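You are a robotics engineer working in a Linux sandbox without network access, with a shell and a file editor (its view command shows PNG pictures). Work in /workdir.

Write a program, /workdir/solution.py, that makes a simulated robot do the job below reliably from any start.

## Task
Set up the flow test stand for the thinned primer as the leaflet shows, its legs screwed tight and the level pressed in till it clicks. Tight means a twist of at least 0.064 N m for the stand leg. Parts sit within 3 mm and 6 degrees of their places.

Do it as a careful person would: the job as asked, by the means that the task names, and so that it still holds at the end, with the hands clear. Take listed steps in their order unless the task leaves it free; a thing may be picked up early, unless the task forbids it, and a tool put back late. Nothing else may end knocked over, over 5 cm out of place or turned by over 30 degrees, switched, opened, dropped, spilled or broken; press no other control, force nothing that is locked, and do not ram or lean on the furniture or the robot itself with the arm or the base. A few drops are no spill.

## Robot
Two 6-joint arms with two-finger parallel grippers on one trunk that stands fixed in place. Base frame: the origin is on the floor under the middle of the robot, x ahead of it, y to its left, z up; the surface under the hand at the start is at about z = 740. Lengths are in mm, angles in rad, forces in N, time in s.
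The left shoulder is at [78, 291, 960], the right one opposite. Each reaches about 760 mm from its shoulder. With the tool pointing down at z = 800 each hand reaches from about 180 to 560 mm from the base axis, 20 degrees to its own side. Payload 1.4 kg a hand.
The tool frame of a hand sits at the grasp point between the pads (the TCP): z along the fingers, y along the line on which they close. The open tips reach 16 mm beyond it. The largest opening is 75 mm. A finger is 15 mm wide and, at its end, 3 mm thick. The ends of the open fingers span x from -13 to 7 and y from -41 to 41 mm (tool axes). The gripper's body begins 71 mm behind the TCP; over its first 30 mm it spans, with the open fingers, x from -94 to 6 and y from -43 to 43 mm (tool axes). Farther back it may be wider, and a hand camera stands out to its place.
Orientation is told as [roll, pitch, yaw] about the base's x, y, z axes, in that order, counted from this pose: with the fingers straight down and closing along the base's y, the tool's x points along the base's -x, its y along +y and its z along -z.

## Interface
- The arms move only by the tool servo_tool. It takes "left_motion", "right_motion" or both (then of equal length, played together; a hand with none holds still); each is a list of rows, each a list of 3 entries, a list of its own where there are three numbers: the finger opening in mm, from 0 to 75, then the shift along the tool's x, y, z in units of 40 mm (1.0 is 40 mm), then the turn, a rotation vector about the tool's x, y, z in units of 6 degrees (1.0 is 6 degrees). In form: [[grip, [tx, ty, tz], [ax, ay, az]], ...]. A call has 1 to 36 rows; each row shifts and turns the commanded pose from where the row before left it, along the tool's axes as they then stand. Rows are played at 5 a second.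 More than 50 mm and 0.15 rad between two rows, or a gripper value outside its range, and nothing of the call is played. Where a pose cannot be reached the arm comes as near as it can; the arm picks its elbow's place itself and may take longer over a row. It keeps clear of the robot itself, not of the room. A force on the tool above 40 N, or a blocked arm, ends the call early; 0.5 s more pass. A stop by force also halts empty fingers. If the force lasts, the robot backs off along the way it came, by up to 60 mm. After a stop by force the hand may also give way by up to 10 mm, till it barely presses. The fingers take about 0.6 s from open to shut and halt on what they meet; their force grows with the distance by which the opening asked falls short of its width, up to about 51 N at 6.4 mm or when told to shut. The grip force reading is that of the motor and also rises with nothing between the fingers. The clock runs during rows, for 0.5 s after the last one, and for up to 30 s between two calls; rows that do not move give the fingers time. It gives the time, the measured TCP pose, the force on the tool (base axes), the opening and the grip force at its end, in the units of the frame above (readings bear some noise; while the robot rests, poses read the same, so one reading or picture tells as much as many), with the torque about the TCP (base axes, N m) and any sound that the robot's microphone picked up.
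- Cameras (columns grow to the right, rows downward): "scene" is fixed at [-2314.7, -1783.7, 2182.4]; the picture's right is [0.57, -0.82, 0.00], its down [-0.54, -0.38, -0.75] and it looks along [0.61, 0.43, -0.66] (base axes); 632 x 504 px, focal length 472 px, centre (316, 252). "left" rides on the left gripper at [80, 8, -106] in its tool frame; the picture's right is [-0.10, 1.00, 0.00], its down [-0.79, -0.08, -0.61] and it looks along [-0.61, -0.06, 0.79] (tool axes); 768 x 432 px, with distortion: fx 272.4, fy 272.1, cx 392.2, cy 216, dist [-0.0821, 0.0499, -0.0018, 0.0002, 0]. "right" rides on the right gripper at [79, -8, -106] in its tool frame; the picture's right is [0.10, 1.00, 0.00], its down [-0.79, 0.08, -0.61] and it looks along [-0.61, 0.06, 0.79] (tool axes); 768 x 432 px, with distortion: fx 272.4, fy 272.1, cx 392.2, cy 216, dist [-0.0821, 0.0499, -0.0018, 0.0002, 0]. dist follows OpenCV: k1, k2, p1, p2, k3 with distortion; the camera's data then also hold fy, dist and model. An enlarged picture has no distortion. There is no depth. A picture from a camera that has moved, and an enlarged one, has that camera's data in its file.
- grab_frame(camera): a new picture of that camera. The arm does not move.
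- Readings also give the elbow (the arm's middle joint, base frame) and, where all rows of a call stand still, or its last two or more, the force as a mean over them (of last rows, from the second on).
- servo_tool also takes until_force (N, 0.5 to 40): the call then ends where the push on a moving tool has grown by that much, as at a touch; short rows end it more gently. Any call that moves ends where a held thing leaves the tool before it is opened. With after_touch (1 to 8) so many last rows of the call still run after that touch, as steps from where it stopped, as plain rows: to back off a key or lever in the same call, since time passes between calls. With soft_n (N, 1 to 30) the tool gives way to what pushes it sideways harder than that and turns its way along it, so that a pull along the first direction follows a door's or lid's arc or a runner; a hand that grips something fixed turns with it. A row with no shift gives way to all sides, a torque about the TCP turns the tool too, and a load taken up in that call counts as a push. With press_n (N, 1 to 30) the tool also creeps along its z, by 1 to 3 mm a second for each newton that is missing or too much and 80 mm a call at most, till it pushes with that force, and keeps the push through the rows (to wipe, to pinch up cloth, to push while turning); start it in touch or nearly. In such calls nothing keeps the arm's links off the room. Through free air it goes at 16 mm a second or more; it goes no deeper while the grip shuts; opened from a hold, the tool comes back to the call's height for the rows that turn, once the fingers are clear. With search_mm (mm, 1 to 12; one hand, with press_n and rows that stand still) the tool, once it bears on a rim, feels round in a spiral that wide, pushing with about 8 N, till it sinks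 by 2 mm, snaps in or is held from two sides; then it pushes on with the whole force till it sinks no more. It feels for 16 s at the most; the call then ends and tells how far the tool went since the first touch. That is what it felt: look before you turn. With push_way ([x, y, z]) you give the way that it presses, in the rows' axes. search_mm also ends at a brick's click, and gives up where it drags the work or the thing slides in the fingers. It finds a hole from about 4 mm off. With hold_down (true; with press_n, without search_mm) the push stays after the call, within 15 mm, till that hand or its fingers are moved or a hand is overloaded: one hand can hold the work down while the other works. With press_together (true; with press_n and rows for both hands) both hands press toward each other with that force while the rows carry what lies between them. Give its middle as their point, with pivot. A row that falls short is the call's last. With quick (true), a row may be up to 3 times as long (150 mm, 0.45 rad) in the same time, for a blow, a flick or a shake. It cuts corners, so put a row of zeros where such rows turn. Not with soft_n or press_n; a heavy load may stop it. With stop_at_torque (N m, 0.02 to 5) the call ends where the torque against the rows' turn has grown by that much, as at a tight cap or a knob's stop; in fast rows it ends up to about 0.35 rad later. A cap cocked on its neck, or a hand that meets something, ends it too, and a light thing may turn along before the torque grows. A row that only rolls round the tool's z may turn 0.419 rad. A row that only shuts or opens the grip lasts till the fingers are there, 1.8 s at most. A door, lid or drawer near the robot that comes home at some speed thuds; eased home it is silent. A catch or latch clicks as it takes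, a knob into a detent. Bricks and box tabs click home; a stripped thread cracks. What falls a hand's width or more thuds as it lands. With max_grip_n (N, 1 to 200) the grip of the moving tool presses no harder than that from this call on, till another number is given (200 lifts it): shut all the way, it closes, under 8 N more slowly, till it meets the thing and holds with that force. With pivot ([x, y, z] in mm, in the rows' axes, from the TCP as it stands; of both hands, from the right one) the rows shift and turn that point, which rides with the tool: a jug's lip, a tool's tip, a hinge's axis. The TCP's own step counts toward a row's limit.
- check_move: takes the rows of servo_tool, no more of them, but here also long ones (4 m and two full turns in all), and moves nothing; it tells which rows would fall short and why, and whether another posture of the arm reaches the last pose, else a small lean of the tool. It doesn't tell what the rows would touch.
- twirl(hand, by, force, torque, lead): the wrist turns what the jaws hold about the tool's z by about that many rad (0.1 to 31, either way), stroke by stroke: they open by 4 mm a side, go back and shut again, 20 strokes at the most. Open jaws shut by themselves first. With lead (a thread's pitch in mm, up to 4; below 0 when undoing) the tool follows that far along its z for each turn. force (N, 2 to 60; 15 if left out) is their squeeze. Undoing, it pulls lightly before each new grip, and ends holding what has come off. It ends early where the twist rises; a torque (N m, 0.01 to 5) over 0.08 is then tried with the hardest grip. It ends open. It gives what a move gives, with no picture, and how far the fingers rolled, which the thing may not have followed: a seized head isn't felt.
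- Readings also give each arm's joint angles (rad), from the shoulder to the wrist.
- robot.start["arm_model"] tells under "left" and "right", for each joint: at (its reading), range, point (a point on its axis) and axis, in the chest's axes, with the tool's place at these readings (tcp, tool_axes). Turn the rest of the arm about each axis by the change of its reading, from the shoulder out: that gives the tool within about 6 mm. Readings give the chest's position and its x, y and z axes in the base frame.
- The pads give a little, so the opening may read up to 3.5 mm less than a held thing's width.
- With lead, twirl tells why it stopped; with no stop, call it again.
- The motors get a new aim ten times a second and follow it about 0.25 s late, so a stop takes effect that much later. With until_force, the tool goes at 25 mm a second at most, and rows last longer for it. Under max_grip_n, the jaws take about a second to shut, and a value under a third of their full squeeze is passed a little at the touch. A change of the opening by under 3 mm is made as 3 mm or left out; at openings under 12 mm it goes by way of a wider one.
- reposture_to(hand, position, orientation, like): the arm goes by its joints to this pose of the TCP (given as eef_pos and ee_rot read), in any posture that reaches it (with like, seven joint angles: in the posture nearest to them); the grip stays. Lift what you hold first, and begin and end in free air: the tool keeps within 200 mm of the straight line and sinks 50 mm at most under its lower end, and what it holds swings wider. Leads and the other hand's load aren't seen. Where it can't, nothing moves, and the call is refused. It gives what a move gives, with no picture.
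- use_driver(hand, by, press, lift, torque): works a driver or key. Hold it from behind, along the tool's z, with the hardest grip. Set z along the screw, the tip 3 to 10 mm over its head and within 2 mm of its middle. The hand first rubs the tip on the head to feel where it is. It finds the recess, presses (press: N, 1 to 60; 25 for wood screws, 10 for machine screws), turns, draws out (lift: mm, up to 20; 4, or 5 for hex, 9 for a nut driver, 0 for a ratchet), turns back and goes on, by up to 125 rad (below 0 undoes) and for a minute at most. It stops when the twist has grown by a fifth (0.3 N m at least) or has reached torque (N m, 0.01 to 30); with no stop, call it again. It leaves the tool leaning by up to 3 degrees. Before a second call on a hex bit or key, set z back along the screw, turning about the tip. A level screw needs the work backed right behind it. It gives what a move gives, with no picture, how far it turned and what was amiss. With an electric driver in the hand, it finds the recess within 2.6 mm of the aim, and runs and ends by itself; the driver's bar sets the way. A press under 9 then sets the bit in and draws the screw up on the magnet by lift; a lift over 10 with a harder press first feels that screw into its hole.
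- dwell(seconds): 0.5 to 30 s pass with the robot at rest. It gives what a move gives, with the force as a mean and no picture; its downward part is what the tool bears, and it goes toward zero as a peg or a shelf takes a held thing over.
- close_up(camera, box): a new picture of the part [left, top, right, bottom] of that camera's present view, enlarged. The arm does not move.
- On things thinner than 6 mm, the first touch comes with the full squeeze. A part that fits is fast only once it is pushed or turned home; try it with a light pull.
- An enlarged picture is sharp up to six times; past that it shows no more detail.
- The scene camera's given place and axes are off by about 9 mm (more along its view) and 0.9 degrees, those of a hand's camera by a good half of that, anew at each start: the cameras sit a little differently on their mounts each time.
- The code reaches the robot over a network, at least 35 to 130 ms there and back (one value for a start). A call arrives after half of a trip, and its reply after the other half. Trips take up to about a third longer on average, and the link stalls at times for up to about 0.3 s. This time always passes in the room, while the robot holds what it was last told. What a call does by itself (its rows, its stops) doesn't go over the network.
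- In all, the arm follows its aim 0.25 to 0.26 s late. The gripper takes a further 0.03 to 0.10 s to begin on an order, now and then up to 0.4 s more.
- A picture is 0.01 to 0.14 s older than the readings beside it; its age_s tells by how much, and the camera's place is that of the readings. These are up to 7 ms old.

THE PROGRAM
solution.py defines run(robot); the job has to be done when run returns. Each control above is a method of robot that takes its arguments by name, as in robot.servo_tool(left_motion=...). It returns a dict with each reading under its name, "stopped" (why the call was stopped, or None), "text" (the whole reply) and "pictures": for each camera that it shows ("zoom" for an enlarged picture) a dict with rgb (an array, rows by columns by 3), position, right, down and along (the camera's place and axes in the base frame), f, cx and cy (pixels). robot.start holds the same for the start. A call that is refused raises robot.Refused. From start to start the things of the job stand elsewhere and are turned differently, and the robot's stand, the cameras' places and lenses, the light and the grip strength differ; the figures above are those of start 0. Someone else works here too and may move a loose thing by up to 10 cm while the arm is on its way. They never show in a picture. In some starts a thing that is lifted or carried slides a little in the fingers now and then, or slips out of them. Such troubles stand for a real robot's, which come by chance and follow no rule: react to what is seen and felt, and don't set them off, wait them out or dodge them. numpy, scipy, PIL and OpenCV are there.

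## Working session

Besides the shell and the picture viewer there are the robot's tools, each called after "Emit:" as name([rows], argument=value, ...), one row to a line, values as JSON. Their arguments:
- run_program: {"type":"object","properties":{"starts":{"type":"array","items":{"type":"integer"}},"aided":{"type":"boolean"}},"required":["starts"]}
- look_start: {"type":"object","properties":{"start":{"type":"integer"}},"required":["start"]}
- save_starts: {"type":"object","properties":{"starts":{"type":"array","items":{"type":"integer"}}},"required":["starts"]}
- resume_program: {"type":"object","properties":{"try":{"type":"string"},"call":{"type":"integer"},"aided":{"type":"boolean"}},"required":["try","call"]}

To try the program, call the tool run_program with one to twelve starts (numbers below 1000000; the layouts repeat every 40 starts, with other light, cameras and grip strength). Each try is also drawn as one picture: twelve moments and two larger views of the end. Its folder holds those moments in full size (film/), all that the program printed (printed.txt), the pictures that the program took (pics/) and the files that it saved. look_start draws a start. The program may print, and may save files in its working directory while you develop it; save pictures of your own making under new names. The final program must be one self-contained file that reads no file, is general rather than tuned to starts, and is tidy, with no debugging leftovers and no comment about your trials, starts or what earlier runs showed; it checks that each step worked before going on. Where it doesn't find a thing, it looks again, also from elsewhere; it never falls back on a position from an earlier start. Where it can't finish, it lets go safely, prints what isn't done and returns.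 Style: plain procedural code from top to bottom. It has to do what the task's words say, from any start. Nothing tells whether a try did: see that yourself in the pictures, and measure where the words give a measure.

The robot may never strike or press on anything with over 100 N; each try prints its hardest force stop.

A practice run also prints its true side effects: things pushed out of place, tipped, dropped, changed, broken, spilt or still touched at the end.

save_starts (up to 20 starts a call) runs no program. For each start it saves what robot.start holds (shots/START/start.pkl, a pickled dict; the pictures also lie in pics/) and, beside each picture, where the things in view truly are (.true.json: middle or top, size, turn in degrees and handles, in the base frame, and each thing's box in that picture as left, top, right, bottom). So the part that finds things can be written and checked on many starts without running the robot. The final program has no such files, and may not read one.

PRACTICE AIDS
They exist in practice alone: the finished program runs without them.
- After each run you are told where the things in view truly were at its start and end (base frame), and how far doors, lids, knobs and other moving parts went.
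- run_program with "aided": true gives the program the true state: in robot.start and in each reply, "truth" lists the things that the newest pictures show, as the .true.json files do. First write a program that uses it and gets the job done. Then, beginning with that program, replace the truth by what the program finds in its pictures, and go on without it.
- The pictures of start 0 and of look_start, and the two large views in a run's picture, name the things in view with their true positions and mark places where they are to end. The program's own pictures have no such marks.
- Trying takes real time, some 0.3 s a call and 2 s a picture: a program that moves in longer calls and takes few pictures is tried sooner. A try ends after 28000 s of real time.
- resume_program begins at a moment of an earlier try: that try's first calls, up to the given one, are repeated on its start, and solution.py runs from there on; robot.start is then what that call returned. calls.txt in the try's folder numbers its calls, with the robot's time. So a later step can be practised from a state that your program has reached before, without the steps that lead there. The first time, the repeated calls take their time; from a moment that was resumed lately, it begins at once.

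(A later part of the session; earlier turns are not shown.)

View /workdir/v/a.png

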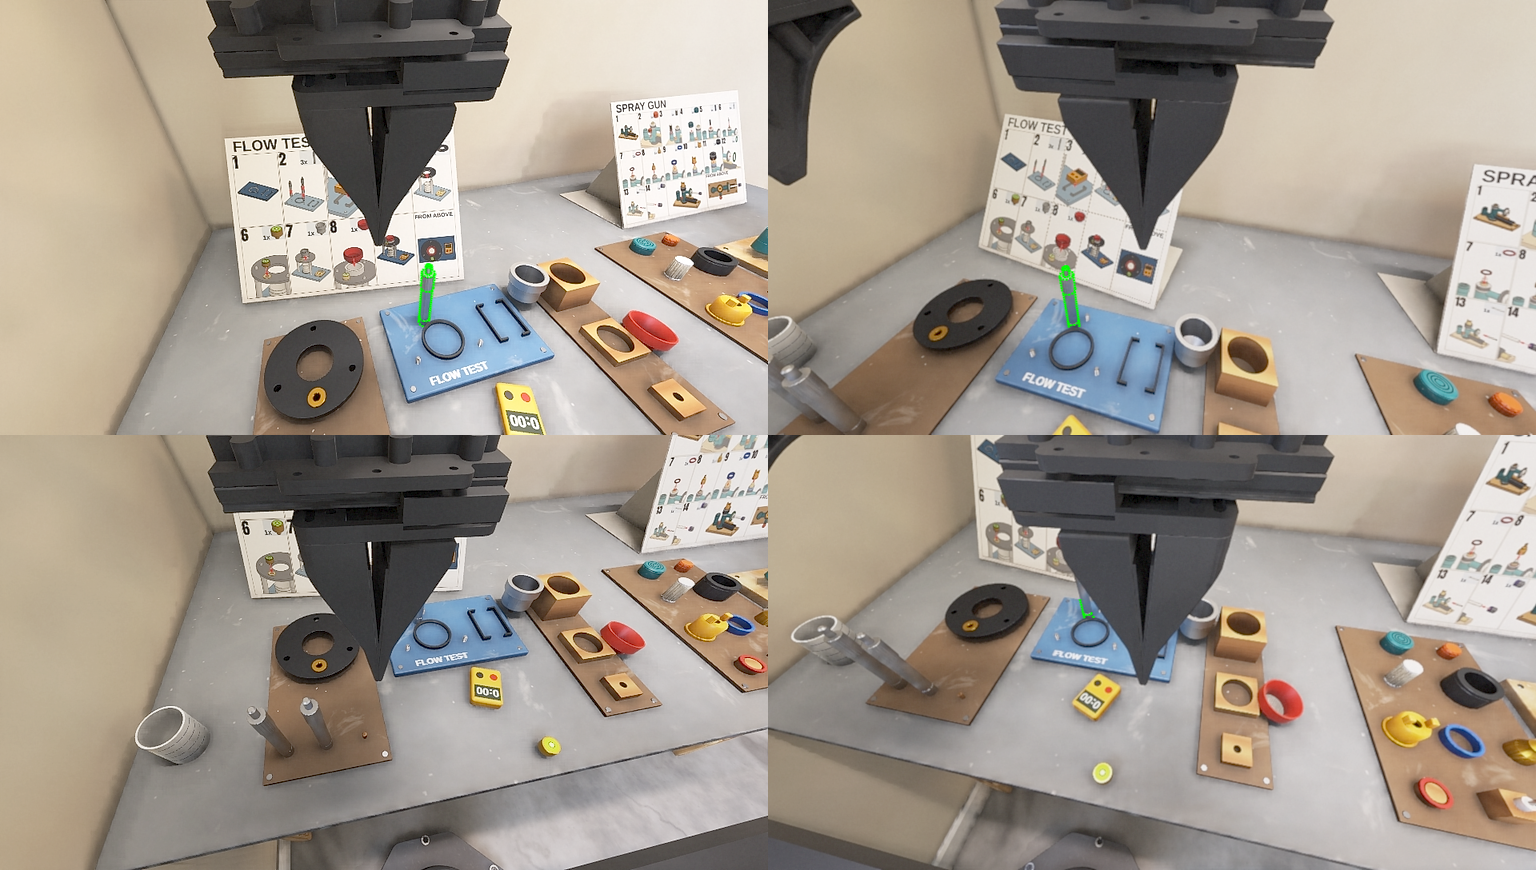

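```bash
cd /workdir; ls; wc -l src/*.py; cat build.py
```

```text
arm0.pkl
arm1.pkl
armfit0.py
armfit1.py
ba.pkl
ba0.py
ba1.py
ba2.pkl
ba2.py
base.py
build.py
cal0.py
chk.py
cr.py
cr2.py
ed.py
edge.py
fing.py
fing2.py
fview.py
g1.py
g2.py
gal.py
gal2.py
geo.pkl
geo.py
geo2.py
geo3.py
hull.py
kin.py
lf.py
lg
lib.py
lib0.py
mont.py
obs.pkl
off.py
ov.py
pics
pl.py
pn.py
prof.py
prof2.py
rect.py
rect2.py
rf.py
runs
sheet.py
shots
showlog.py
solids.py
solution.py
sp.py
src
src_v41
start0
stiff.py
stiff2.py
t_a.py
t_b.py
t_chk.py
t_common.py
t_creep.py
t_grip.py
t_land.py
t_leg.py
t_leg2.py
t_round.py
t_scr.py
t_seek.py
t_survey.py
tk.py
tmp_a.py
top.py
tr.sh
unw.py
v
why.py
  235 src/10_geometry.py
   74 src/20_drawings.py
  169 src/30_arms.py
  124 src/40_driving.py
  187 src/50_seeing.py
  237 src/55_planning.py
   47 src/58_parts.py
  205 src/60_finding.py
  304 src/70_handling.py
  130 src/72_looking.py
  205 src/80_job.py
 1917 total
import glob,sys
# build.py [main file]  -> solution.py ; lib.py holds the library alone
lib=''.join(open(f).read() for f in sorted(glob.glob('/workdir/src/[1-8]*.py')))
open('/workdir/lib.py','w').write(lib)
extra=''.join(open(f).read() for f in sys.argv[1:])
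open('/workdir/solution.py','w').write(lib+extra)
```

```bash
cd /workdir; cat src/10_geometry.py src/20_drawings.py src/30_arms.py
```

```text
"""Sets up the flow test stand as its leaflet shows.

The hand cameras find everything by fitting drawings of the parts to the edges
in their pictures. The same fits show where the hands truly are, so each look
also corrects the arms' readings. Lengths are in mm, angles in rad. Poses are
4 x 4 frames in the bench frame: its origin lies on the bench top under the
beaker's seat, with x away from the robot, y to the left and z up.
"""
from contextlib import suppress
from itertools import chain, islice, product

import cv2
import numpy as np
from numpy.linalg import inv, norm
from scipy.spatial import ConvexHull
from scipy.spatial.transform import Rotation

X, Y, Z = np.eye(3)
HANDS = ("left", "right")
DICE = np.random.default_rng(0)


# ---------------------------------------------------------------- frames

def shift(x=0.0, y=0.0, z=0.0):
    place = np.stack(np.broadcast_arrays(x, y, z), -1)
    T = np.tile(np.eye(4), place.shape[:-1] + (1, 1))
    T[..., :3, 3] = place
    return T


def spin(axis, angle):
    """Frames turned about the x (0), y (1) or z (2) axis."""
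    T = np.tile(np.eye(4), np.shape(angle) + (1, 1))
    i, j = (axis + 1) % 3, (axis + 2) % 3
    T[..., i, i] = T[..., j, j] = np.cos(angle)
    T[..., j, i] = np.sin(angle)
    T[..., i, j] = -np.sin(angle)
    return T


def motion(step, about=np.zeros(3)):
    """The frame that turns by the vector step[3:] about a point and shifts by step[:3]."""
    T = np.eye(4)
    T[:3, :3] = cv2.Rodrigues(np.array(step[3:], float))[0]
    T[:3, 3] = about + step[:3] - T[:3, :3] @ about
    return T


def step_between(A, B):
    """The shift and turn that take frame A to frame B."""
    turn = Rotation.from_matrix(B[:3, :3] @ A[:3, :3].T).as_rotvec()
    return np.r_[B[:3, 3] - A[:3, 3], turn]


def carry(T, points):
    return np.atleast_2d(points) @ np.swapaxes(T[..., :3, :3], -1, -2) + T[..., None, :3, 3]


def spread(place, turn):
    """Covariance of a step, from its deviations in mm and rad."""
    return np.diag(np.r_[np.ones(3) * place, np.ones(3) * turn] ** 2 + 1e-12)


def tilt(T):
    return np.arccos(np.clip(T[..., 2, 2], -1, 1))


# ---------------------------------------------------------------- solids

def turned(profile, x=0.0, y=0.0, drawn=True):
    """A solid of revolution from its (radius, height) profile."""
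    profile = np.array(profile, float)
    r = profile[:, 0].max()
    return dict(profile=profile, at=np.array([x, y, 0.0]), drawn=drawn,
                low=np.array([x - r, y - r, profile[:, 1].min()]),
                high=np.array([x + r, y + r, profile[:, 1].max()]))


def disc(r, z, x=0.0, y=0.0):
    return turned([(r, z), (0, z)], x, y)


def rod(r, z0, z1, x=0.0, y=0.0):
    return turned([(0, z0), (r, z0), (r, z1), (0, z1)], x, y, drawn=False)


def hull(corners, lines=(), bore=0.0):
    """A convex solid, drawn by the given lines, with a round hole through its middle."""
    corners = np.array(corners, float)
    planes = np.unique(ConvexHull(corners).equations.round(6), axis=0)
    return dict(corners=corners, planes=planes, lines=np.array(lines, float), bore=bore,
                drawn=len(lines) > 0, low=corners.min(0), high=corners.max(0))


def block(x0, x1, y0, y1, z0, z1, drawn=True, bore=0.0):
    corners = np.array([(x, y, z) for x in (x0, x1) for y in (y0, y1) for z in (z0, z1)])
    lines = [corners[[i, i | bit]] for i in range(8) for bit in (1, 2, 4) if not i & bit]
    if z1 - z0 < 0.5:
        lines = [line for line in lines if line[:, 2].min() == z1]
    return hull(corners, lines if drawn else (), bore)


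def along(a, b, pace):
    """Points and directions along a line."""
    length = norm(b - a)
    n = max(1, round(length / pace))
    return np.c_[a + np.outer((np.arange(n) + 0.5) / n, b - a), np.tile((b - a) / length, (n, 1))]


def outline(solid, eye, pace):
    """Points and directions along a solid's edges and its contour for that eye."""
    if "planes" in solid:
        return [along(a, b, pace) for a, b in solid["lines"]]
    at, profile = solid["at"], solid["profile"]
    e = eye - at
    curves = []
    for r, z in np.unique(profile[profile[:, 0] > 0], axis=0):
        a = np.linspace(0, 2 * np.pi, max(8, round(2 * np.pi * r / pace)), endpoint=False)
        c, s = np.cos(a), np.sin(a)
        curves.append(np.stack([at[0] + r * c, at[1] + r * s, z + 0 * a, -s, c, 0 * a], 1))
    for (r0, z0), (r1, z1) in zip(profile, profile[1:]):
        if z1 - z0 > 2:
            c = (r0 + (r1 - r0) / (z1 - z0) * (e[2] - z0)) / (np.hypot(e[0], e[1]) + 1e-9)
            for side in (1, -1) if abs(c) < 1 else ():
                a = np.arctan2(e[1], e[0]) + side * np.arccos(c)
                out = np.array([np.cos(a), np.sin(a), 0])
                curves.append(along(at + r0 * out + z0 * Z, at + r1 * out + z1 * Z, pace))
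    return curves


def hides(solid, eye, points):
    """Which of the points the solid hides from the eye."""
    ray = eye - points
    near = 0.3 / norm(ray, axis=1)
    with np.errstate(all="ignore"):
        if "planes" in solid:
            planes = solid["planes"]
            slope = ray @ planes[:, :3].T + 1e-12
            t = -(points @ planes[:, :3].T + planes[:, 3] + 0.03) / slope
            t0 = np.maximum(np.where(slope < 0, t, 0).max(1), 0.1 * near)
            t1 = np.minimum(np.where(slope > 0, t, 1).min(1), 1)
            middle = (solid["low"] + solid["high"]) / 2
            wide = [norm((points - middle + ray * t[:, None])[:, :2], axis=1) for t in (t0, t1)]
            return (t0 < t1) & (np.maximum(*wide) > solid["bore"] + 0.05)
        p = points - solid["at"]
        hit = np.zeros(len(p), bool)
        for (r0, z0), (r1, z1) in zip(solid["profile"], solid["profile"][1:]):
            if z0 == z1:
                t = (z0 - p[:, 2]) / ray[:, 2]
                r = np.hypot(p[:, 0] + t * ray[:, 0], p[:, 1] + t * ray[:, 1])
                hit |= (t > near) & (t < 1) & ((r - r0) * (r - r1) < 0)
                continue
            k = (r1 - r0) / (z1 - z0)
            r, rise = r0 + k * (p[:, 2] - z0), k * ray[:, 2]
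            a = ray[:, 0] ** 2 + ray[:, 1] ** 2 - rise ** 2
            b = p[:, 0] * ray[:, 0] + p[:, 1] * ray[:, 1] - r * rise
            root = np.sqrt(b * b - a * (p[:, 0] ** 2 + p[:, 1] ** 2 - r * r))
            for t in ((root - b) / a, (-root - b) / a):
                z = p[:, 2] + t * ray[:, 2]
                hit |= (t > near) & (t < 1) & ((z - z0) * (z - z1) < 0)
        return hit


def distance(solid, points):
    """How far the points lie outside the solid; negative within."""
    if "planes" in solid:
        outside = (points @ solid["planes"][:, :3].T + solid["planes"][:, 3]).max(1)
        if solid["bore"]:
            middle = (solid["low"] + solid["high"]) / 2
            outside = np.maximum(outside, solid["bore"] - norm((points - middle)[:, :2], axis=1))
        return outside
    r, z = norm((points - solid["at"])[:, :2], axis=1), points[:, 2]
    least, within = np.full(len(r), np.inf), np.zeros(len(r), bool)
    for (r0, z0), (r1, z1) in zip(solid["profile"], solid["profile"][1:]):
        dr, dz = r1 - r0, z1 - z0
        t = np.clip(((r - r0) * dr + (z - z0) * dz) / (dr * dr + dz * dz), 0, 1)
        least = np.minimum(least, np.hypot(r - r0 - t * dr, z - z0 - t * dz))
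        if dz:
            within ^= ((z0 > z) != (z1 > z)) & (r0 + dr * (z - z0) / dz > r)
    return np.where(within, -least, least)


def skin(solids, pace):
    """Points spread over the solids' surfaces."""
    points = []
    for solid in solids:
        if "planes" in solid:
            for a, b, c in solid["corners"][ConvexHull(solid["corners"]).simplices]:
                n = int(max(norm(b - a), norm(c - a), norm(c - b)) / pace * 2) + 1
                points += [a + (b - a) * i / n + (c - a) * j / n
                           for i in range(n + 1) for j in range(n + 1 - i)]
            continue
        for a, b in zip(solid["profile"], solid["profile"][1:]):
            for r, z in np.linspace(a, b, int(norm(b - a) / pace) + 2):
                turn = np.linspace(0, 2 * np.pi, int(2 * np.pi * r / pace) + 1, endpoint=False)
                points += list(solid["at"] + np.c_[r * np.cos(turn), r * np.sin(turn), z + 0 * turn])
    points = np.array(points)
    points = points[np.argsort(-norm(points - points.mean(0), axis=1))]
    kept = points[np.unique(np.floor(points / pace), axis=0, return_index=True)[1]]
    return np.vstack([kept, points[ConvexHull(points).vertices]])


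def hidden(things, eye, points):
    """Which of the points any of the things hides from the eye."""
    gone = np.zeros(len(points), bool)
    ray = points - eye
    ray /= norm(ray, axis=1)[:, None]
    for thing in things:
        back = inv(thing["T"])
        own_eye, own_points, own_ray = carry(back, eye)[0], carry(back, points), ray @ back[:3, :3].T
        for solid in thing["solids"]:
            middle, size = (solid["low"] + solid["high"]) / 2 - own_eye, solid["high"] - solid["low"]
            near = np.flatnonzero((middle @ middle - (own_ray @ middle) ** 2 < size @ size / 4) & ~gone)
            if len(near):
                gone[near] = hides(solid, own_eye, own_points[near])
    return gone


def clearance(T, points, things, enough):
    """For each frame, how far the points that ride on it keep from the things."""
    least = np.full(len(T), float(enough))
    middle = (points.min(0) + points.max(0)) / 2
    size = norm(points - middle, axis=1).max()
    for thing in things:
        own = inv(thing["T"]) @ T
        centres = carry(own, middle)[:, 0]
        for solid in thing["solids"]:
            low, high = solid["low"], solid["high"]
            rows = np.flatnonzero(norm(centres - np.clip(centres, low, high), axis=1) < size + least)
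            if len(rows):
                moved = carry(own[rows], points)
                near = np.nonzero(((moved > low - enough) & (moved < high + enough)).all(2))
                np.minimum.at(least, rows[near[0]], distance(solid, moved[near]))
    return least


# ---------------------------------------------------------------- drawings of the bench and the parts

PLATE_TOP, TRAY_TOP = 12.0, 6.0
STUDS = [(54.0, 0.0), (-22.82, 48.94), (-22.82, -48.94)]
SOCKET = (-48.0, 0.0)
BRACKETS = (5.1, -105.1)
LEG_PEGS, RING_PEG = [(-150, 140), (-150, 190), (-150, 240)], (10, 190)


def board(x0, x1, y0, y1, low, top, screw_inset, screw_top):
    """A board that is screwed to the bench at its corners."""
    return [block(x0, x1, y0, y1, low, top)] + [
        disc(3.3, screw_top, x, y)
        for x in (x0 + screw_inset[0], x1 - screw_inset[0])
        for y in (y0 + screw_inset[1], y1 - screw_inset[1])]


def holder(x, half, top, bore):
    return [block(x - half, x + half, -240 - half, -240 + half, TRAY_TOP, top, bore=bore),
            disc(bore, top, x, -240), disc(bore, TRAY_TOP, x, -240)]


BASE_PLATE = (
    board(-64.6, 79.5, -144.5, 79.5, 1.5, 11.1, (10.55, 11.5), 13.15)
    + [turned([(31.8, 12), (31.8, 19), (29, 19), (27, 17.15), (27, 12)])]
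    + [turned([(3, 12), (3, 22.7), (2, 24.2), (0, 24.2)], x, y) for x, y in STUDS]
    + [block(-28.73, 39.02, y, y + 2.7, 12, 19.9) for y in (-131.02, -81.98)]
    + [block(x, x + 2.7, y, y + 11, 12, 19.9) for x in (-28.73, 36.32) for y in (-128.32, -92.98)])
LEG_TRAY = board(-185, 80, 110, 270, 1, 5.9, (8, 8), 7.15)
HOLDER_STRIP = (board(-185, 80, -285, -195, 1, 5.9, (8, 8), 7.15)
                + holder(30, 32.7, 58, 25.7) + holder(-70, 29, 20, 22) + holder(-150, 17.7, 18, 4.6))
GUN_TRAY = board(-190, 115, -625, -420, 1, 5.9, (8, 8), 7.15)
BENCH_TOP = (-238, 445, -420, 440)
ROOM = [block(-238, 445, -1500, 440, -60, 0, False),
        block(-900, 500, 440, 500, -60, 900, False),
        block(445, 500, -1500, 440, -60, 900, False)]
SPRAY_GUN = [block(-180, 105, -615, -432, 0, 62, False),
             block(-180, 350, -1200, -630, 0, 280, False),
             block(125, 350, -1000, -510, 0, 280, False)]
CHEST = [block(-200, 168, -420, 420, 835, 880, False), block(-200, 115, -110, 110, 300, 835, False),
         rod(70, 880, 970, 60, 300), rod(70, 880, 970, 60, -300), rod(60, 880, 1500)]
SHEET = [(-97.5, 210, 1), (-97.5, -210, 1), (36.5, -210, 266), (36.5, 210, 266)]
LEAFLET = [hull(SHEET + [(96.5, 210, 0), (96.5, -210, 0)], [(SHEET[i - 1], SHEET[i]) for i in range(4)])]

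LEG = [turned([(0, 0), (8, 0), (8, 13), (8, 80.8), (9, 80.8), (9, 110), (4, 110), (4, 122.5), (2.5, 124), (0, 124)])]
BEAKER = [turned([(0, 0), (26, 0), (26, 15), (26, 27), (26, 39), (26, 51), (26, 60), (24, 60), (24, 2), (0, 2)])]
CUP = [turned([(0, 0), (5.2, 0), (5.2, 6.5), (25, 22), (25, 50), (29, 50), (29, 66), (22.9, 66), (21.8, 65),
               (21.8, 23), (0, 9)])]
SIEVE = [turned([(0, 0), (19.9, 0), (22.2, 12), (29, 12), (29, 28), (26.9, 28), (18.4, 1.2), (0, 1.2)])]
LEVEL = [turned([(0, 0), (3.85, 0), (3.85, 8.5), (11, 8.5), (11, 19.9), (10.4, 20.6), (9, 21), (4, 21),
                 (2.4, 21), (0, 21)])]
RING = ([turned([(25.7, 0), (68, 0), (68, 8), (25.7, 8), (25.7, 0)]),
         turned([(10.8, 8), (10.8, 10.7), (4.5, 10.7), (0, 10.7)], *SOCKET)]
        + [disc(4.6, 8, x, y) for x, y in STUDS])
WATCH = [hull([(sx * (30 - a), sy * (22 - b), 8.5 + sz * (8.5 - c))
               for sx in (1, -1) for sy in (1, -1) for sz in (1, -1)
               for a, b, c in ((0, 3, 3), (3, 0, 3), (3, 3, 0))],
              [line for side in (1, -1) for out, z in ((0.8, 15.6), (0.4, 2)) for line in (
                  [(side * (30 - out), y, z) for y in (-18, 18)], [(x, side * (22 - out), z) for x in (-26, 26)])]),
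         block(3.5, 24.5, -18, 18, 17, 17.4), disc(5.5, 18, -14, 10), disc(5.5, 18, -14, -10)]

FINGER_EDGE = np.array([
    (5.95, 24.93, -54.45), (5.88, 19.88, -41.94), (5.88, 13.09, -25.98), (5.54, 7.39, -11.23),
    (5.66, 4.87, 3.02), (5.8, 2.66, 14.56), (4.93, 0.17, 15.37), (-3.1, 0, 14.99), (-8.05, 0, 11.1),
    (-17.46, 0, 0.95), (-30.97, 0.89, -14.03), (-44.06, 1.75, -29.46)])
FINGER_CUTS = [(16, -6, 2.9), (0, -19.5, 5.6), (-11, -29.5, 7.6), (-38, -58, 18.5), (-55, -96, 25.5), (-63, -96, 25.5)]
FINGER = [hull([(x, y, z) for z, back, thick in pair for x in (back, 6) for y in (0, thick)])
          for pair in zip(FINGER_CUTS, FINGER_CUTS[1:])]
FINGER_EDGES = hull(FINGER[0]["corners"], list(zip(FINGER_EDGE, FINGER_EDGE[1:])))
PALM = [block(-95, 6, -43, 43, -87, -60, False), block(-96, -44, -22, 22, -108, -87, False),
        rod(31, -200, -87, -44)]
CAMERA = [block(-20, 75, -13, 13, -128, -116, False), block(68, 106, -24, 24, -141, -103, False)]


# ---------------------------------------------------------------- the arms, as read and as they truly stand

SHOULDERS = {"left": np.array([60.0, 300, 960]), "right": np.array([60.0, -300, 960])}
FLANGE = shift(166.3, 0, -44) @ spin(1, np.pi / 2)
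JOINT_LOW = np.array([-2.5, -1.535, 0.035, -1.535, -1.535, -2.059])
JOINT_HIGH = np.array([2.5, 2.059, 3.054, 1.535, 1.535, 2.059])
JOINT_AXES = (2, 1, 1, 1, 2, 0)
FRICTION = np.array([0.004, 0.013, 0.011, 0.008, 0.007, 0.005])
STIFFNESS = np.array([80e3, 80e3, 80e3, 10e3, 10e3, 10e3])
FINGERTIP = shift(4, 0, 15.4)
TOOL_DOWN = np.diag([-1.0, 1, -1, 1])

# What may be wrong in one arm's readings: joint zeros, sag, play, its base and its hand.
ARM_ERRORS = np.r_[[0.04] * 6, [0.01] * 6, [0.003] * 6, [1.0] * 3, [0.7] * 3, [0.004] * 3]
ERRORS = np.r_[300, 300, 6, 0.002, 0.002, 0.5, ARM_ERRORS, ARM_ERRORS]

STATE = {}
ARMS = {}
THINGS = {}


def hand_pose(x, y, z, pitch, yaw):
    """A tool frame with the fingers leaning forward by pitch, toward the heading yaw."""
    return shift(x, y, z) @ spin(2, yaw) @ spin(1, -pitch) @ TOOL_DOWN


def links(hand, q):
    """The frames of the six joints and of the tool, in the robot's base frame."""
    q = np.asarray(q)
    offsets = (SHOULDERS[hand], (20, 0, 0), (264, 0, 0), (245, 0, 60), (74, 0, 0), (0, 0, 0))
    frames, T = [], np.eye(4)
    for j, (offset, axis) in enumerate(zip(offsets, JOINT_AXES)):
        T = T @ shift(*offset) @ spin(axis, q[..., j] - (np.pi / 2 if j == 1 else 0))
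        frames.append(T)
    return frames + [T @ FLANGE]


def jacobian(frames):
    """How the tool shifts and turns with each joint."""
    axes = np.array([F[:3, axis] for F, axis in zip(frames, JOINT_AXES)])
    return np.c_[np.cross(axes, frames[6][:3, 3] - np.array([F[:3, 3] for F in frames[:6]])), axes].T


def joints(hand, T):
    """The joint angles for tool frames in the base frame, and their room to the nearest limit."""
    T = T @ inv(FLANGE)
    wrist = T[..., :3, 3] - SHOULDERS[hand]
    swing = np.arctan2(wrist[..., 1], wrist[..., 0])
    M = spin(2, -swing) @ T
    dip = np.arctan2(-M[..., 2, 0], M[..., 0, 0])
    dip = (dip + np.pi / 2) % (2 * np.pi) - np.pi / 2
    out = np.hypot(wrist[..., 0], wrist[..., 1]) - 20 - 74 * np.cos(dip)
    down = -wrist[..., 2] - 74 * np.sin(dip)
    upper, fore, crank = 264, np.hypot(245, 60), np.arctan2(60, 245)
    stretch = (out ** 2 + down ** 2 - upper ** 2 - fore ** 2) / (2 * upper * fore)
    bend = np.arccos(np.clip(stretch, -1, 1))
    lift = np.arctan2(down, out) - np.arctan2(fore * np.sin(bend), upper + fore * np.cos(bend))
    q = np.stack([swing, lift + np.pi / 2, bend + crank, dip - lift - bend - crank,
                  np.arcsin(np.clip(M[..., 1, 0], -1, 1)), np.arctan2(-M[..., 1, 2], M[..., 1, 1])], -1)
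    room = np.minimum(q - JOINT_LOW, JOINT_HIGH - q).min(-1)
    return q, np.minimum(room, 2 * (0.97 - stretch))


def arm_errors(hand):
    return slice(6, 33) if hand == "left" else slice(33, 60)


def levers(hand, q):
    """How much the arm's weight loads each joint."""
    frames = links(hand, q)
    mass = frames[6][..., :3, :] @ np.array([-44, 0, -110, 1])
    return np.stack([np.cross(mass - T[..., :3, 3], -Z / 400)[..., None, :] @ T[..., :3, axis, None]
                     for T, axis in zip(frames, JOINT_AXES)], -1)[..., 0, 0, :]


def mounts(hand):
    """Where the arm's base stands in the bench frame, and the hand on its flange."""
    errors = STATE["errors"]
    own = errors[arm_errors(hand)]
    return STATE["base"] @ shift(*own[18:21]), motion(own[21:27])


def misread(hand, q, push):
    own = STATE["errors"][arm_errors(hand)]
    return own[:6] + own[6:12] * levers(hand, q) + own[12:18] * push


def true_links(hand, q, push=0.0):
    """The frames of the joints and the tool in the bench frame, for joint angles as read."""
    base, mount = mounts(hand)
    frames = [base @ T for T in links(hand, q + misread(hand, q, push))]
    return frames[:6] + [frames[6] @ mount]


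def true_joints(hand, T):
    """The joint angles, as they will be read, that bring the tool to frames in the bench frame."""
    base, mount = mounts(hand)
    q, room = joints(hand, inv(base) @ T @ inv(mount))
    q = q - misread(hand, q, 0.0)
    return q, np.minimum(room, np.minimum(q - JOINT_LOW, JOINT_HIGH - q).min(-1))


def pushing(hand):
    """Which way each motor leans against its joint's friction."""
    return np.clip((ARMS[hand]["aim"] - ARMS[hand]["q"]) / FRICTION, -1, 1)


def tool(hand):
    """Where the tool is now: by the corrected readings and the last look from near this posture."""
    arm = ARMS[hand]
    T = true_links(hand, arm["q"], pushing(hand))[6]
    q, miss = arm["miss"]
    return motion(miss * np.exp(-4 * np.sum((arm["q"] - q) ** 2)), T[:3, 3]) @ T


def sensitivity(hand, q, push):
    """The tool's frame, and how it moves with each of the errors."""
    frames = true_links(hand, q, push)
    T, by_joint = frames[6], jacobian(frames)
    J = np.zeros((6, len(ERRORS)))
    J[:, :6] = np.eye(6)
    J[:3, 3:6] = np.cross(np.eye(3), T[:3, 3]).T
    J[:, arm_errors(hand)] = np.c_[by_joint, by_joint * levers(hand, q), by_joint * push,
                                   np.r_[STATE["base"][:3, :3], np.zeros((3, 3))], np.kron(np.eye(2), T[:3, :3])]
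    return T, J


def calibrate():
    """Fits the robot's place and the errors of its readings to all sightings of the hands."""
    for _ in range(2):
        known = np.diag(ERRORS ** -2.0)
        pull = -known @ STATE["errors"]
        for hand, q, push, seen, doubt in STATE["sightings"]:
            T, J = sensitivity(hand, q, push)
            miss, weight = step_between(T, seen), inv(doubt + spread(0.4, 0.003))
            weight /= 1 + (miss @ weight @ miss / 40 if len(STATE["sightings"]) > 8 else 0)
            known += J.T @ weight @ J
            pull += J.T @ weight @ miss
        STATE["doubt"] = inv(known)
        step = STATE["doubt"] @ pull
        STATE["errors"] += step
        STATE["base"] = motion(step[:6]) @ STATE["base"]


def tool_doubt(hand):
    """The covariance of the tool's pose as the corrected readings give it."""
    J = sensitivity(hand, ARMS[hand]["q"], pushing(hand))[1]
    return J @ STATE["doubt"] @ J.T + spread(0.8, 0.005)


def gripper(T, gap):
    """The hand with its fingers that far open, as things."""
    return [dict(solids=PALM + CAMERA, T=T)] + [
        dict(solids=FINGER, T=T @ np.diag([1, side, 1, 1]) @ shift(0, gap / 2, 0)) for side in (1, -1)]


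def forearm(hand):
    """An arm's links and its hand, as things."""
    frames = true_links(hand, ARMS[hand]["q"])
    return [dict(solids=[block(-45, 310, -42, 42, -42, 42, False)], T=frames[1]),
            dict(solids=[block(-45, 285, -40, 40, -42, 98, False)], T=frames[2]),
            dict(solids=[block(-40, 110, -38, 38, -40, 105, False)], T=frames[3])
            ] + gripper(frames[6], ARMS[hand]["gap"])


def other(hand):
    return HANDS[1 - HANDS.index(hand)]
```

```bash
cd /workdir; cat src/40_driving.py src/50_seeing.py
```

```text
# ---------------------------------------------------------------- driving the arms

WEIGHTS = np.array([1, 1, 0.45, 40, 40, 40])


class Trouble(Exception):
    """A step did not go as it should."""


def read(reply):
    """Takes the joint angles from a reply, refined by its reading of the tool's position."""
    STATE["reply"] = reply
    for hand, side in zip(HANDS, (1, -1)):
        q = np.delete(reply[hand + "_joint angles"], 2) - [0, 0, 0, 0, np.pi / 2, 0]
        q *= [-side, 1, 1, 1, side, -side]
        frames = links(hand, q)
        J = jacobian(frames)[:3]
        q += J.T @ np.linalg.solve(J @ J.T + 6e4 * np.eye(3), reply[hand + "_eef_pos"] - frames[6][:3, 3])
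        ARMS[hand].update(q=q, gap=reply[hand + "_finger_gap"])


def wake(robot):
    STATE.clear()
    THINGS.clear()
    STATE.update(robot=robot, errors=np.zeros(len(ERRORS)), doubt=np.diag(ERRORS ** 2), sightings=[],
                 base=shift(0, 0, -740), heard="", fast=set(), whim=0.0)
    for hand in HANDS:
        ARMS[hand] = dict(grip=75.0, miss=(np.zeros(6), np.zeros(6)), holds=None)
    read(robot.start)
    for arm in ARMS.values():
        arm["aim"] = arm["q"].copy()


def paced(hand, path, speed):
    """Joint angles along a path from where the arm stands, one set for each row, easing in and out."""
    path = np.vstack([ARMS[hand]["q"], path])
    fine = np.vstack([np.linspace(a, b, 12, endpoint=False) for a, b in zip(path, path[1:])] + [path[-1]])
    T = links(hand, fine)[6]
    turn = Rotation.from_matrix(T[1:, :3, :3] @ np.swapaxes(T[:-1, :3, :3], 1, 2)).magnitude()
    effort = np.max([norm(np.diff(T[:, :3, 3], axis=0), axis=1), 270 * turn,
                     200 * np.abs(np.diff(fine, axis=0)).max(1)], 0)
    covered = np.r_[0, np.cumsum(effort + 1e-9)]
    n = int(covered[-1] / speed) + (4 if covered[-1] > speed / 2 else 1)
    stride = np.minimum(np.minimum(np.arange(n) + 1, n - np.arange(n)), 3)
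    marks = np.cumsum(stride) / stride.sum() * covered[-1]
    return np.array([np.interp(marks, covered, column) for column in fine.T]).T


def play(hand, aims, **options):
    """Plays a list of aims (joint angles) for a hand, in the steps of 0.1 mm and 0.01 degrees that the robot takes."""
    arm = ARMS[hand]
    for first in range(0, len(aims), 36):
        rows, command = [], links(hand, arm["aim"])[6]
        for T in links(hand, aims[first:first + 36])[6]:
            step = inv(command) @ T
            way, turn = step[:3, 3].round(1), Rotation.from_matrix(step[:3, :3]).as_rotvec(degrees=True).round(2)
            rows.append([arm["grip"], (way / 40).tolist(), (turn / 6).tolist()])
            command = command @ motion(np.r_[way, np.radians(turn)])
        reply = STATE["robot"].servo_tool(**{hand + "_motion": rows}, **options)
        read(reply)
        arm["aim"] = joints(hand, command)[0]
        STATE["heard"] += reply["text"].partition("heard:")[2].partition("\n")[0]
        if reply["stopped"]:
            arm["aim"] = arm["q"].copy()
            if "left the tool" in reply["stopped"]:
                arm["holds"] = None
            raise Trouble(f"the {hand} arm was stopped: {reply['stopped']}")


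def set_grip(hand, gap, force=None):
    ARMS[hand]["grip"] = float(np.clip(gap, 0, 75))
    play(hand, [ARMS[hand]["aim"]] * 2, **({"max_grip_n": force} if force else {}))


def follow(hand, path, speed, free=True):
    """Moves through joint angles; each motor is aimed ahead by as much as its friction holds it back."""
    arm = ARMS[hand]
    rows = np.vstack([arm["q"], paced(hand, path, speed)])
    lean, aims = arm["aim"] - arm["q"], []
    for i in range(1, len(rows)):
        ahead = rows[min(i + 2, len(rows) - 1)] - rows[max(i - 3, 0)]
        way = np.sign(ahead) * (np.abs(ahead) > 0.001)
        drag = FRICTION * np.minimum(0.4 + np.abs(ahead) / FRICTION / 2, 1)
        lean = np.where(way * lean < drag * way ** 2, way * drag, lean)
        aims.append(rows[i] + lean)
    play(hand, aims + aims[-1:])
    if free:
        lean = arm["aim"] - arm["q"]
        lean += 0.2 * (np.abs(ahead) > 0.01) * (way * FRICTION - lean)
        arm["aim"] = arm["q"] + np.clip(lean, -1.6 * FRICTION, 1.6 * FRICTION)


def line(hand, *goals):
    """The joint angles that take the tool straight from pose to pose."""
    poses = [tool(hand)]
    for goal in goals:
        start = poses[-1]
        step = step_between(start, goal)
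        parts = np.linspace(0, 1, 2 + int(norm(step[:3]) / 10 + norm(step[3:]) / 0.1))[1:]
        poses += [motion(part * step, start[:3, 3]) @ start for part in parts]
    q, room = true_joints(hand, np.array(poses))
    if room[1:].min() < min(room[0], 0) - 0.02:
        raise Trouble(f"the {hand} arm does not reach that far")
    return q[1:] + ARMS[hand]["q"] - q[0]


def nudge(hand, goal, point, free=True):
    """One move toward a pose, minding most a point that rides on the tool; tells how far off the tool was."""
    here = tool(hand) @ point
    miss = WEIGHTS * step_between(here, goal @ point)
    if norm(miss) > 5:
        return follow(hand, line(hand, goal), 8.0, free)
    J = WEIGHTS[:, None] * jacobian(true_links(hand, ARMS[hand]["q"])[:6] + [here])
    follow(hand, [ARMS[hand]["q"] + np.linalg.solve(J.T @ J + 2500 * np.eye(6), J.T @ miss)], 8.0, free)


def glide(hand, goal, within=1.5, point=np.eye(4), rounds=8):
    """Brings the tool straight to a pose in free air."""
    for _ in range(rounds):
        if norm(WEIGHTS * step_between(tool(hand) @ point, goal @ point)) < within:
            break
        nudge(hand, goal, point)


# ---------------------------------------------------------------- pictures, and fitting drawings to their edges

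FULL_VIEW = (0, 0, 768, 432)


def snap(hand, box=FULL_VIEW):
    """A picture of a part of the hand camera's view."""
    shot = STATE["robot"].close_up(camera=hand, box=[int(round(side)) for side in box])["pictures"]["zoom"]
    return develop(hand, shot)


def develop(hand, shot):
    arm = ARMS[hand]
    if "lens" not in arm:
        T = shift(*shot["position"])
        T[:3, :3] = Rotation.from_matrix(np.c_[shot["right"], shot["down"], shot["along"]]).as_matrix()
        arm["lens"] = inv(links(hand, arm["q"])[6]) @ T
    tones = cv2.GaussianBlur(np.sqrt(shot["rgb"].astype(np.float32) + 4), (0, 0), 0.8)
    grain = np.median(norm(tones[::3, 2::3] - tones[::3, :-2:3][:, :tones[0, 2::3].shape[0]], axis=2)) / 2
    T = tool(hand)
    return dict(hand=hand, rgb=shot["rgb"], tones=tones, faint=0.1 + 1.5 * grain, f=shot["f"],
                middle=np.array([shot["cx"], shot["cy"]]) - 0.5, size=np.array(tones.shape[1::-1]),
                cam=T @ arm["lens"], gap=arm["gap"], others=forearm(other(hand)))


def project(pic, points):
    """Pixels and depths of points."""
    own = (points - pic["cam"][:3, 3]) @ pic["cam"][:3, :3]
    return own[..., :2] / np.maximum(own[..., 2:], 1e-3) * pic["f"] + pic["middle"], own[..., 2]


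def framed(pic, points, border=3):
    pixels, depth = project(pic, points)
    return (depth > 15) & (pixels > border).all(-1) & (pixels < pic["size"] - 1 - border).all(-1)


def in_the_way(pic):
    """The parts of the robot that may hide things in this picture."""
    hand = gripper(pic["cam"] @ inv(ARMS[pic["hand"]]["lens"]), pic["gap"] - 0.8)
    hand[0]["solids"] = PALM
    for finger in hand[1:]:
        finger["T"] = finger["T"] @ shift(0.4, 0, 0.4) @ np.diag([1.03, 1.12, 1, 1])
    return hand + pic["others"]


def edges(things, pic, blockers, stride=4.0):
    """Points and directions of the things' edges that the picture shows."""
    eye, found = pic["cam"][:3, 3], [np.zeros((0, 6))]
    for thing in things:
        own_eye = carry(inv(thing["T"]), eye)[0]
        curves = []
        for solid in thing["solids"]:
            if solid["drawn"]:
                away = norm((solid["low"] + solid["high"]) / 2 - own_eye)
                curves += outline(solid, own_eye, max(0.8, stride * away / pic["f"]))
        if curves:
            E = np.vstack(curves)
            found.append(np.c_[carry(thing["T"], E[:, :3]), E[:, 3:] @ thing["T"][:3, :3].T])
    E = np.vstack(found)
    E = E[framed(pic, E[:, :3])]
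    return E[~hidden(blockers, eye, E[:, :3])]


def crossings(pic, pixels, normals, reach):
    """Offsets and strengths of the four best edges that cross each normal."""
    offsets = np.arange(-reach - 1, reach + 1.01, 0.5)
    sideways = normals[:, None, ::-1] * [1.5, -1.5]
    grid = pixels[:, None] + offsets[:, None] * normals[:, None]
    a, b, c = (cv2.remap(pic["tones"], (grid + side * sideways).astype(np.float32), None, cv2.INTER_LINEAR,
                         borderMode=cv2.BORDER_REPLICATE) for side in (-1, 0, 1))
    mean, slant = (a + b + c) / 3, (c - a)[:, 2:-2] / 3
    rise = mean[:, 2:] - mean[:, :-2]
    rise = np.sqrt(np.einsum("ijk,ijk->ij", rise, rise))
    peaks = (rise[:, 1:-1] > rise[:, :-2]) & (rise[:, 1:-1] >= rise[:, 2:])
    peaks = peaks * (rise[:, 1:-1] - 1.2 * np.sqrt(np.einsum("ijk,ijk->ij", slant, slant)))
    best, row = np.argsort(-peaks, axis=1)[:, :4], np.arange(len(pixels))[:, None]
    a, b, c = (rise[row, best + i] for i in range(3))
    strength = np.clip(peaks[row, best] / pic["faint"] - 0.5, 0, None)
    return (offsets[best + 2] + np.clip(0.25 * (a - c) / np.minimum(a - 2 * b + c, -1e-6), -0.3, 0.3),
            strength / (strength + 1))


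def measure(pic, E, about, doubt):
    """How edge points move in the picture with a step, and where edges truly lie; in units of tolerance."""
    pixels, depth = project(pic, E[:, :3])
    ahead = project(pic, E[:, :3] + 0.1 * E[:, 3:])[0] - pixels
    normals = ahead[:, ::-1] * [1, -1] / (norm(ahead, axis=1)[:, None] + 1e-9)
    scale = (pic["f"] / depth)[:, None]
    push = np.c_[normals, -np.sum(normals * (pixels - pic["middle"]), 1) / pic["f"]] @ pic["cam"][:3, :3].T * scale
    J = np.c_[push, np.cross(E[:, :3] - about, push)]
    wander = np.sqrt(np.percentile(np.einsum("ij,jk,ik->i", J, doubt, J), 80))
    offsets, strength = crossings(pic, pixels, normals, round(np.clip(2.5 * wander + 2, 3, 36)))
    tolerance = np.hypot(0.6, 0.13 * scale)
    return J / tolerance, offsets / tolerance, strength


def best_step(J, offsets, strength, expected, prior, doubt, tries):
    """The step that lays most edge points on edges, sought from many beginnings."""
    def match(steps, width, rows=slice(None)):
        miss = (offsets[rows] - (steps @ J[rows].T)[..., None]).astype(np.float32) / np.float32(width)
        return strength[rows] / (1 + miss * miss) ** 2

    known = inv(prior)
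    wander = np.sqrt(np.mean(np.einsum("ij,jk,ik->i", J, doubt, J)))
    steps = np.zeros((1, 6))
    if tries > 1:
        few = DICE.permutation(len(J))[:200]
        steps = DICE.normal(size=(60 * tries, 6)) @ np.linalg.cholesky(doubt).T * DICE.uniform(0.3, 1.4, (60 * tries, 1))
        merit = match(steps, 1.5 + 0.2 * wander, few).max(2).sum(1)
        steps = np.vstack([np.zeros(6), steps[np.argsort(-merit)[:tries]]])
    squares = (J[:, :, None] * J[:, None]).reshape(-1, 36)
    worth = 0.25 / max(1.0, len(J) / 500) ** 0.5
    for width in np.geomspace(2 + 0.25 * wander, 1.5, 7):
        weights = match(steps, width) ** 2
        target = (weights * offsets).sum(2) / (weights.sum(2) + 1e-12)
        weight = np.sqrt(weights.max(2)) * worth * (1.5 / width) ** 2
        sure = (weight @ squares).reshape(-1, 6, 6)
        steps = np.linalg.solve(sure + known, ((weight * target) @ J + known @ expected)[..., None])[..., 0]
    fits = match(steps, 1.5).max(2)
    i = np.argmax(worth * fits.sum(1) - 0.5 * np.einsum("ij,jk,ik->i", steps - expected, known, steps - expected))
    return steps[i], sure[i], fits[i].mean()


def fit(things, pics, prior, about, blockers, rounds=3, tries=12, stride=4.0):
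    """The motion that lays the things' edges on the pictures' edges, its information, the fit's quality and size."""
    total, sure, quality, count = np.eye(4), np.zeros((6, 6)), 0.0, 0
    doubt = prior
    for turn in range(rounds):
        moved = [dict(thing, T=total @ thing["T"]) for thing in things]
        pivot = carry(total, about)[0]
        found = [(pic, edges(moved, pic, blockers(pic, moved), stride)) for pic in pics]
        found = [measure(pic, E, pivot, doubt) for pic, E in found if len(E)]
        count = sum(len(f[0]) for f in found)
        if count < 15:
            return total, np.zeros((6, 6)), 0.0, count
        expected = step_between(total @ shift(*about), shift(*about))
        step, sure, quality = best_step(*(np.vstack(f) for f in zip(*found)), expected, prior, doubt,
                                        tries if turn < rounds - 1 else 1)
        total = motion(step, pivot) @ total
        doubt = inv(sure / 30 + 4 * inv(doubt))
    return total, sure, quality, count


def scenery(*but):
    return [thing for name, thing in THINGS.items() if name not in but]


def find_lens(hand, pics):
    """Finds the camera's true place on the hand from the fingers' outline."""
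    arm = ARMS[hand]
    for prior in (spread(5, 0.006), spread(1, 0.004)):
        pics = [dict(pic, cam=arm["lens"]) for pic in pics]
        fingers = [dict(finger, solids=[FINGER_EDGES]) for finger in gripper(np.eye(4), pics[0]["gap"])[1:]]
        T, _, quality, _ = fit(fingers, pics, prior, arm["lens"][:3, 3], lambda pic, moved: [], 4, 30, 3.0)
        arm["lens"] = inv(T) @ arm["lens"]
    return quality


def locate(pics, rounds=3, tries=8):
    """Finds where the pictures of one hand were taken from, by the fixed things that they show."""
    hand = pics[0]["hand"]
    arm, T = ARMS[hand], tool(hand)
    for pic in pics:
        pic["cam"] = T @ arm["lens"]
    marks = [thing for thing in THINGS.values() if thing.get("fixed")]
    rest = [thing for thing in THINGS.values() if not thing.get("fixed")]
    fixed, sure, quality, count = fit(marks, pics, tool_doubt(hand), T[:3, 3],
                                      lambda pic, moved: moved + rest + in_the_way(pic), rounds, tries, 5.0)
    if quality < 0.25 or count < 60:
        return 0.0
    seen = inv(fixed) @ T
    for pic in pics:
        pic["cam"] = seen @ arm["lens"]
    STATE["sightings"].append((hand, arm["q"], pushing(hand), seen, inv(sure + inv(spread(30, 0.2)))))
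    calibrate()
    arm["miss"] = arm["q"], step_between(true_links(hand, arm["q"], pushing(hand))[6], seen)
    return quality


def fit_part(part, pics, prior, known, about=None, tries=12):
    """The part's pose that fits the pictures best, and how well it fits."""
    about = carry(part["T"], part["middle"])[0] if about is None else about
    moved, _, quality, _ = fit([part], pics, prior, about,
                               lambda pic, moved: moved + known + in_the_way(pic), 4, tries, 4.0)
    return moved @ part["T"], quality
```

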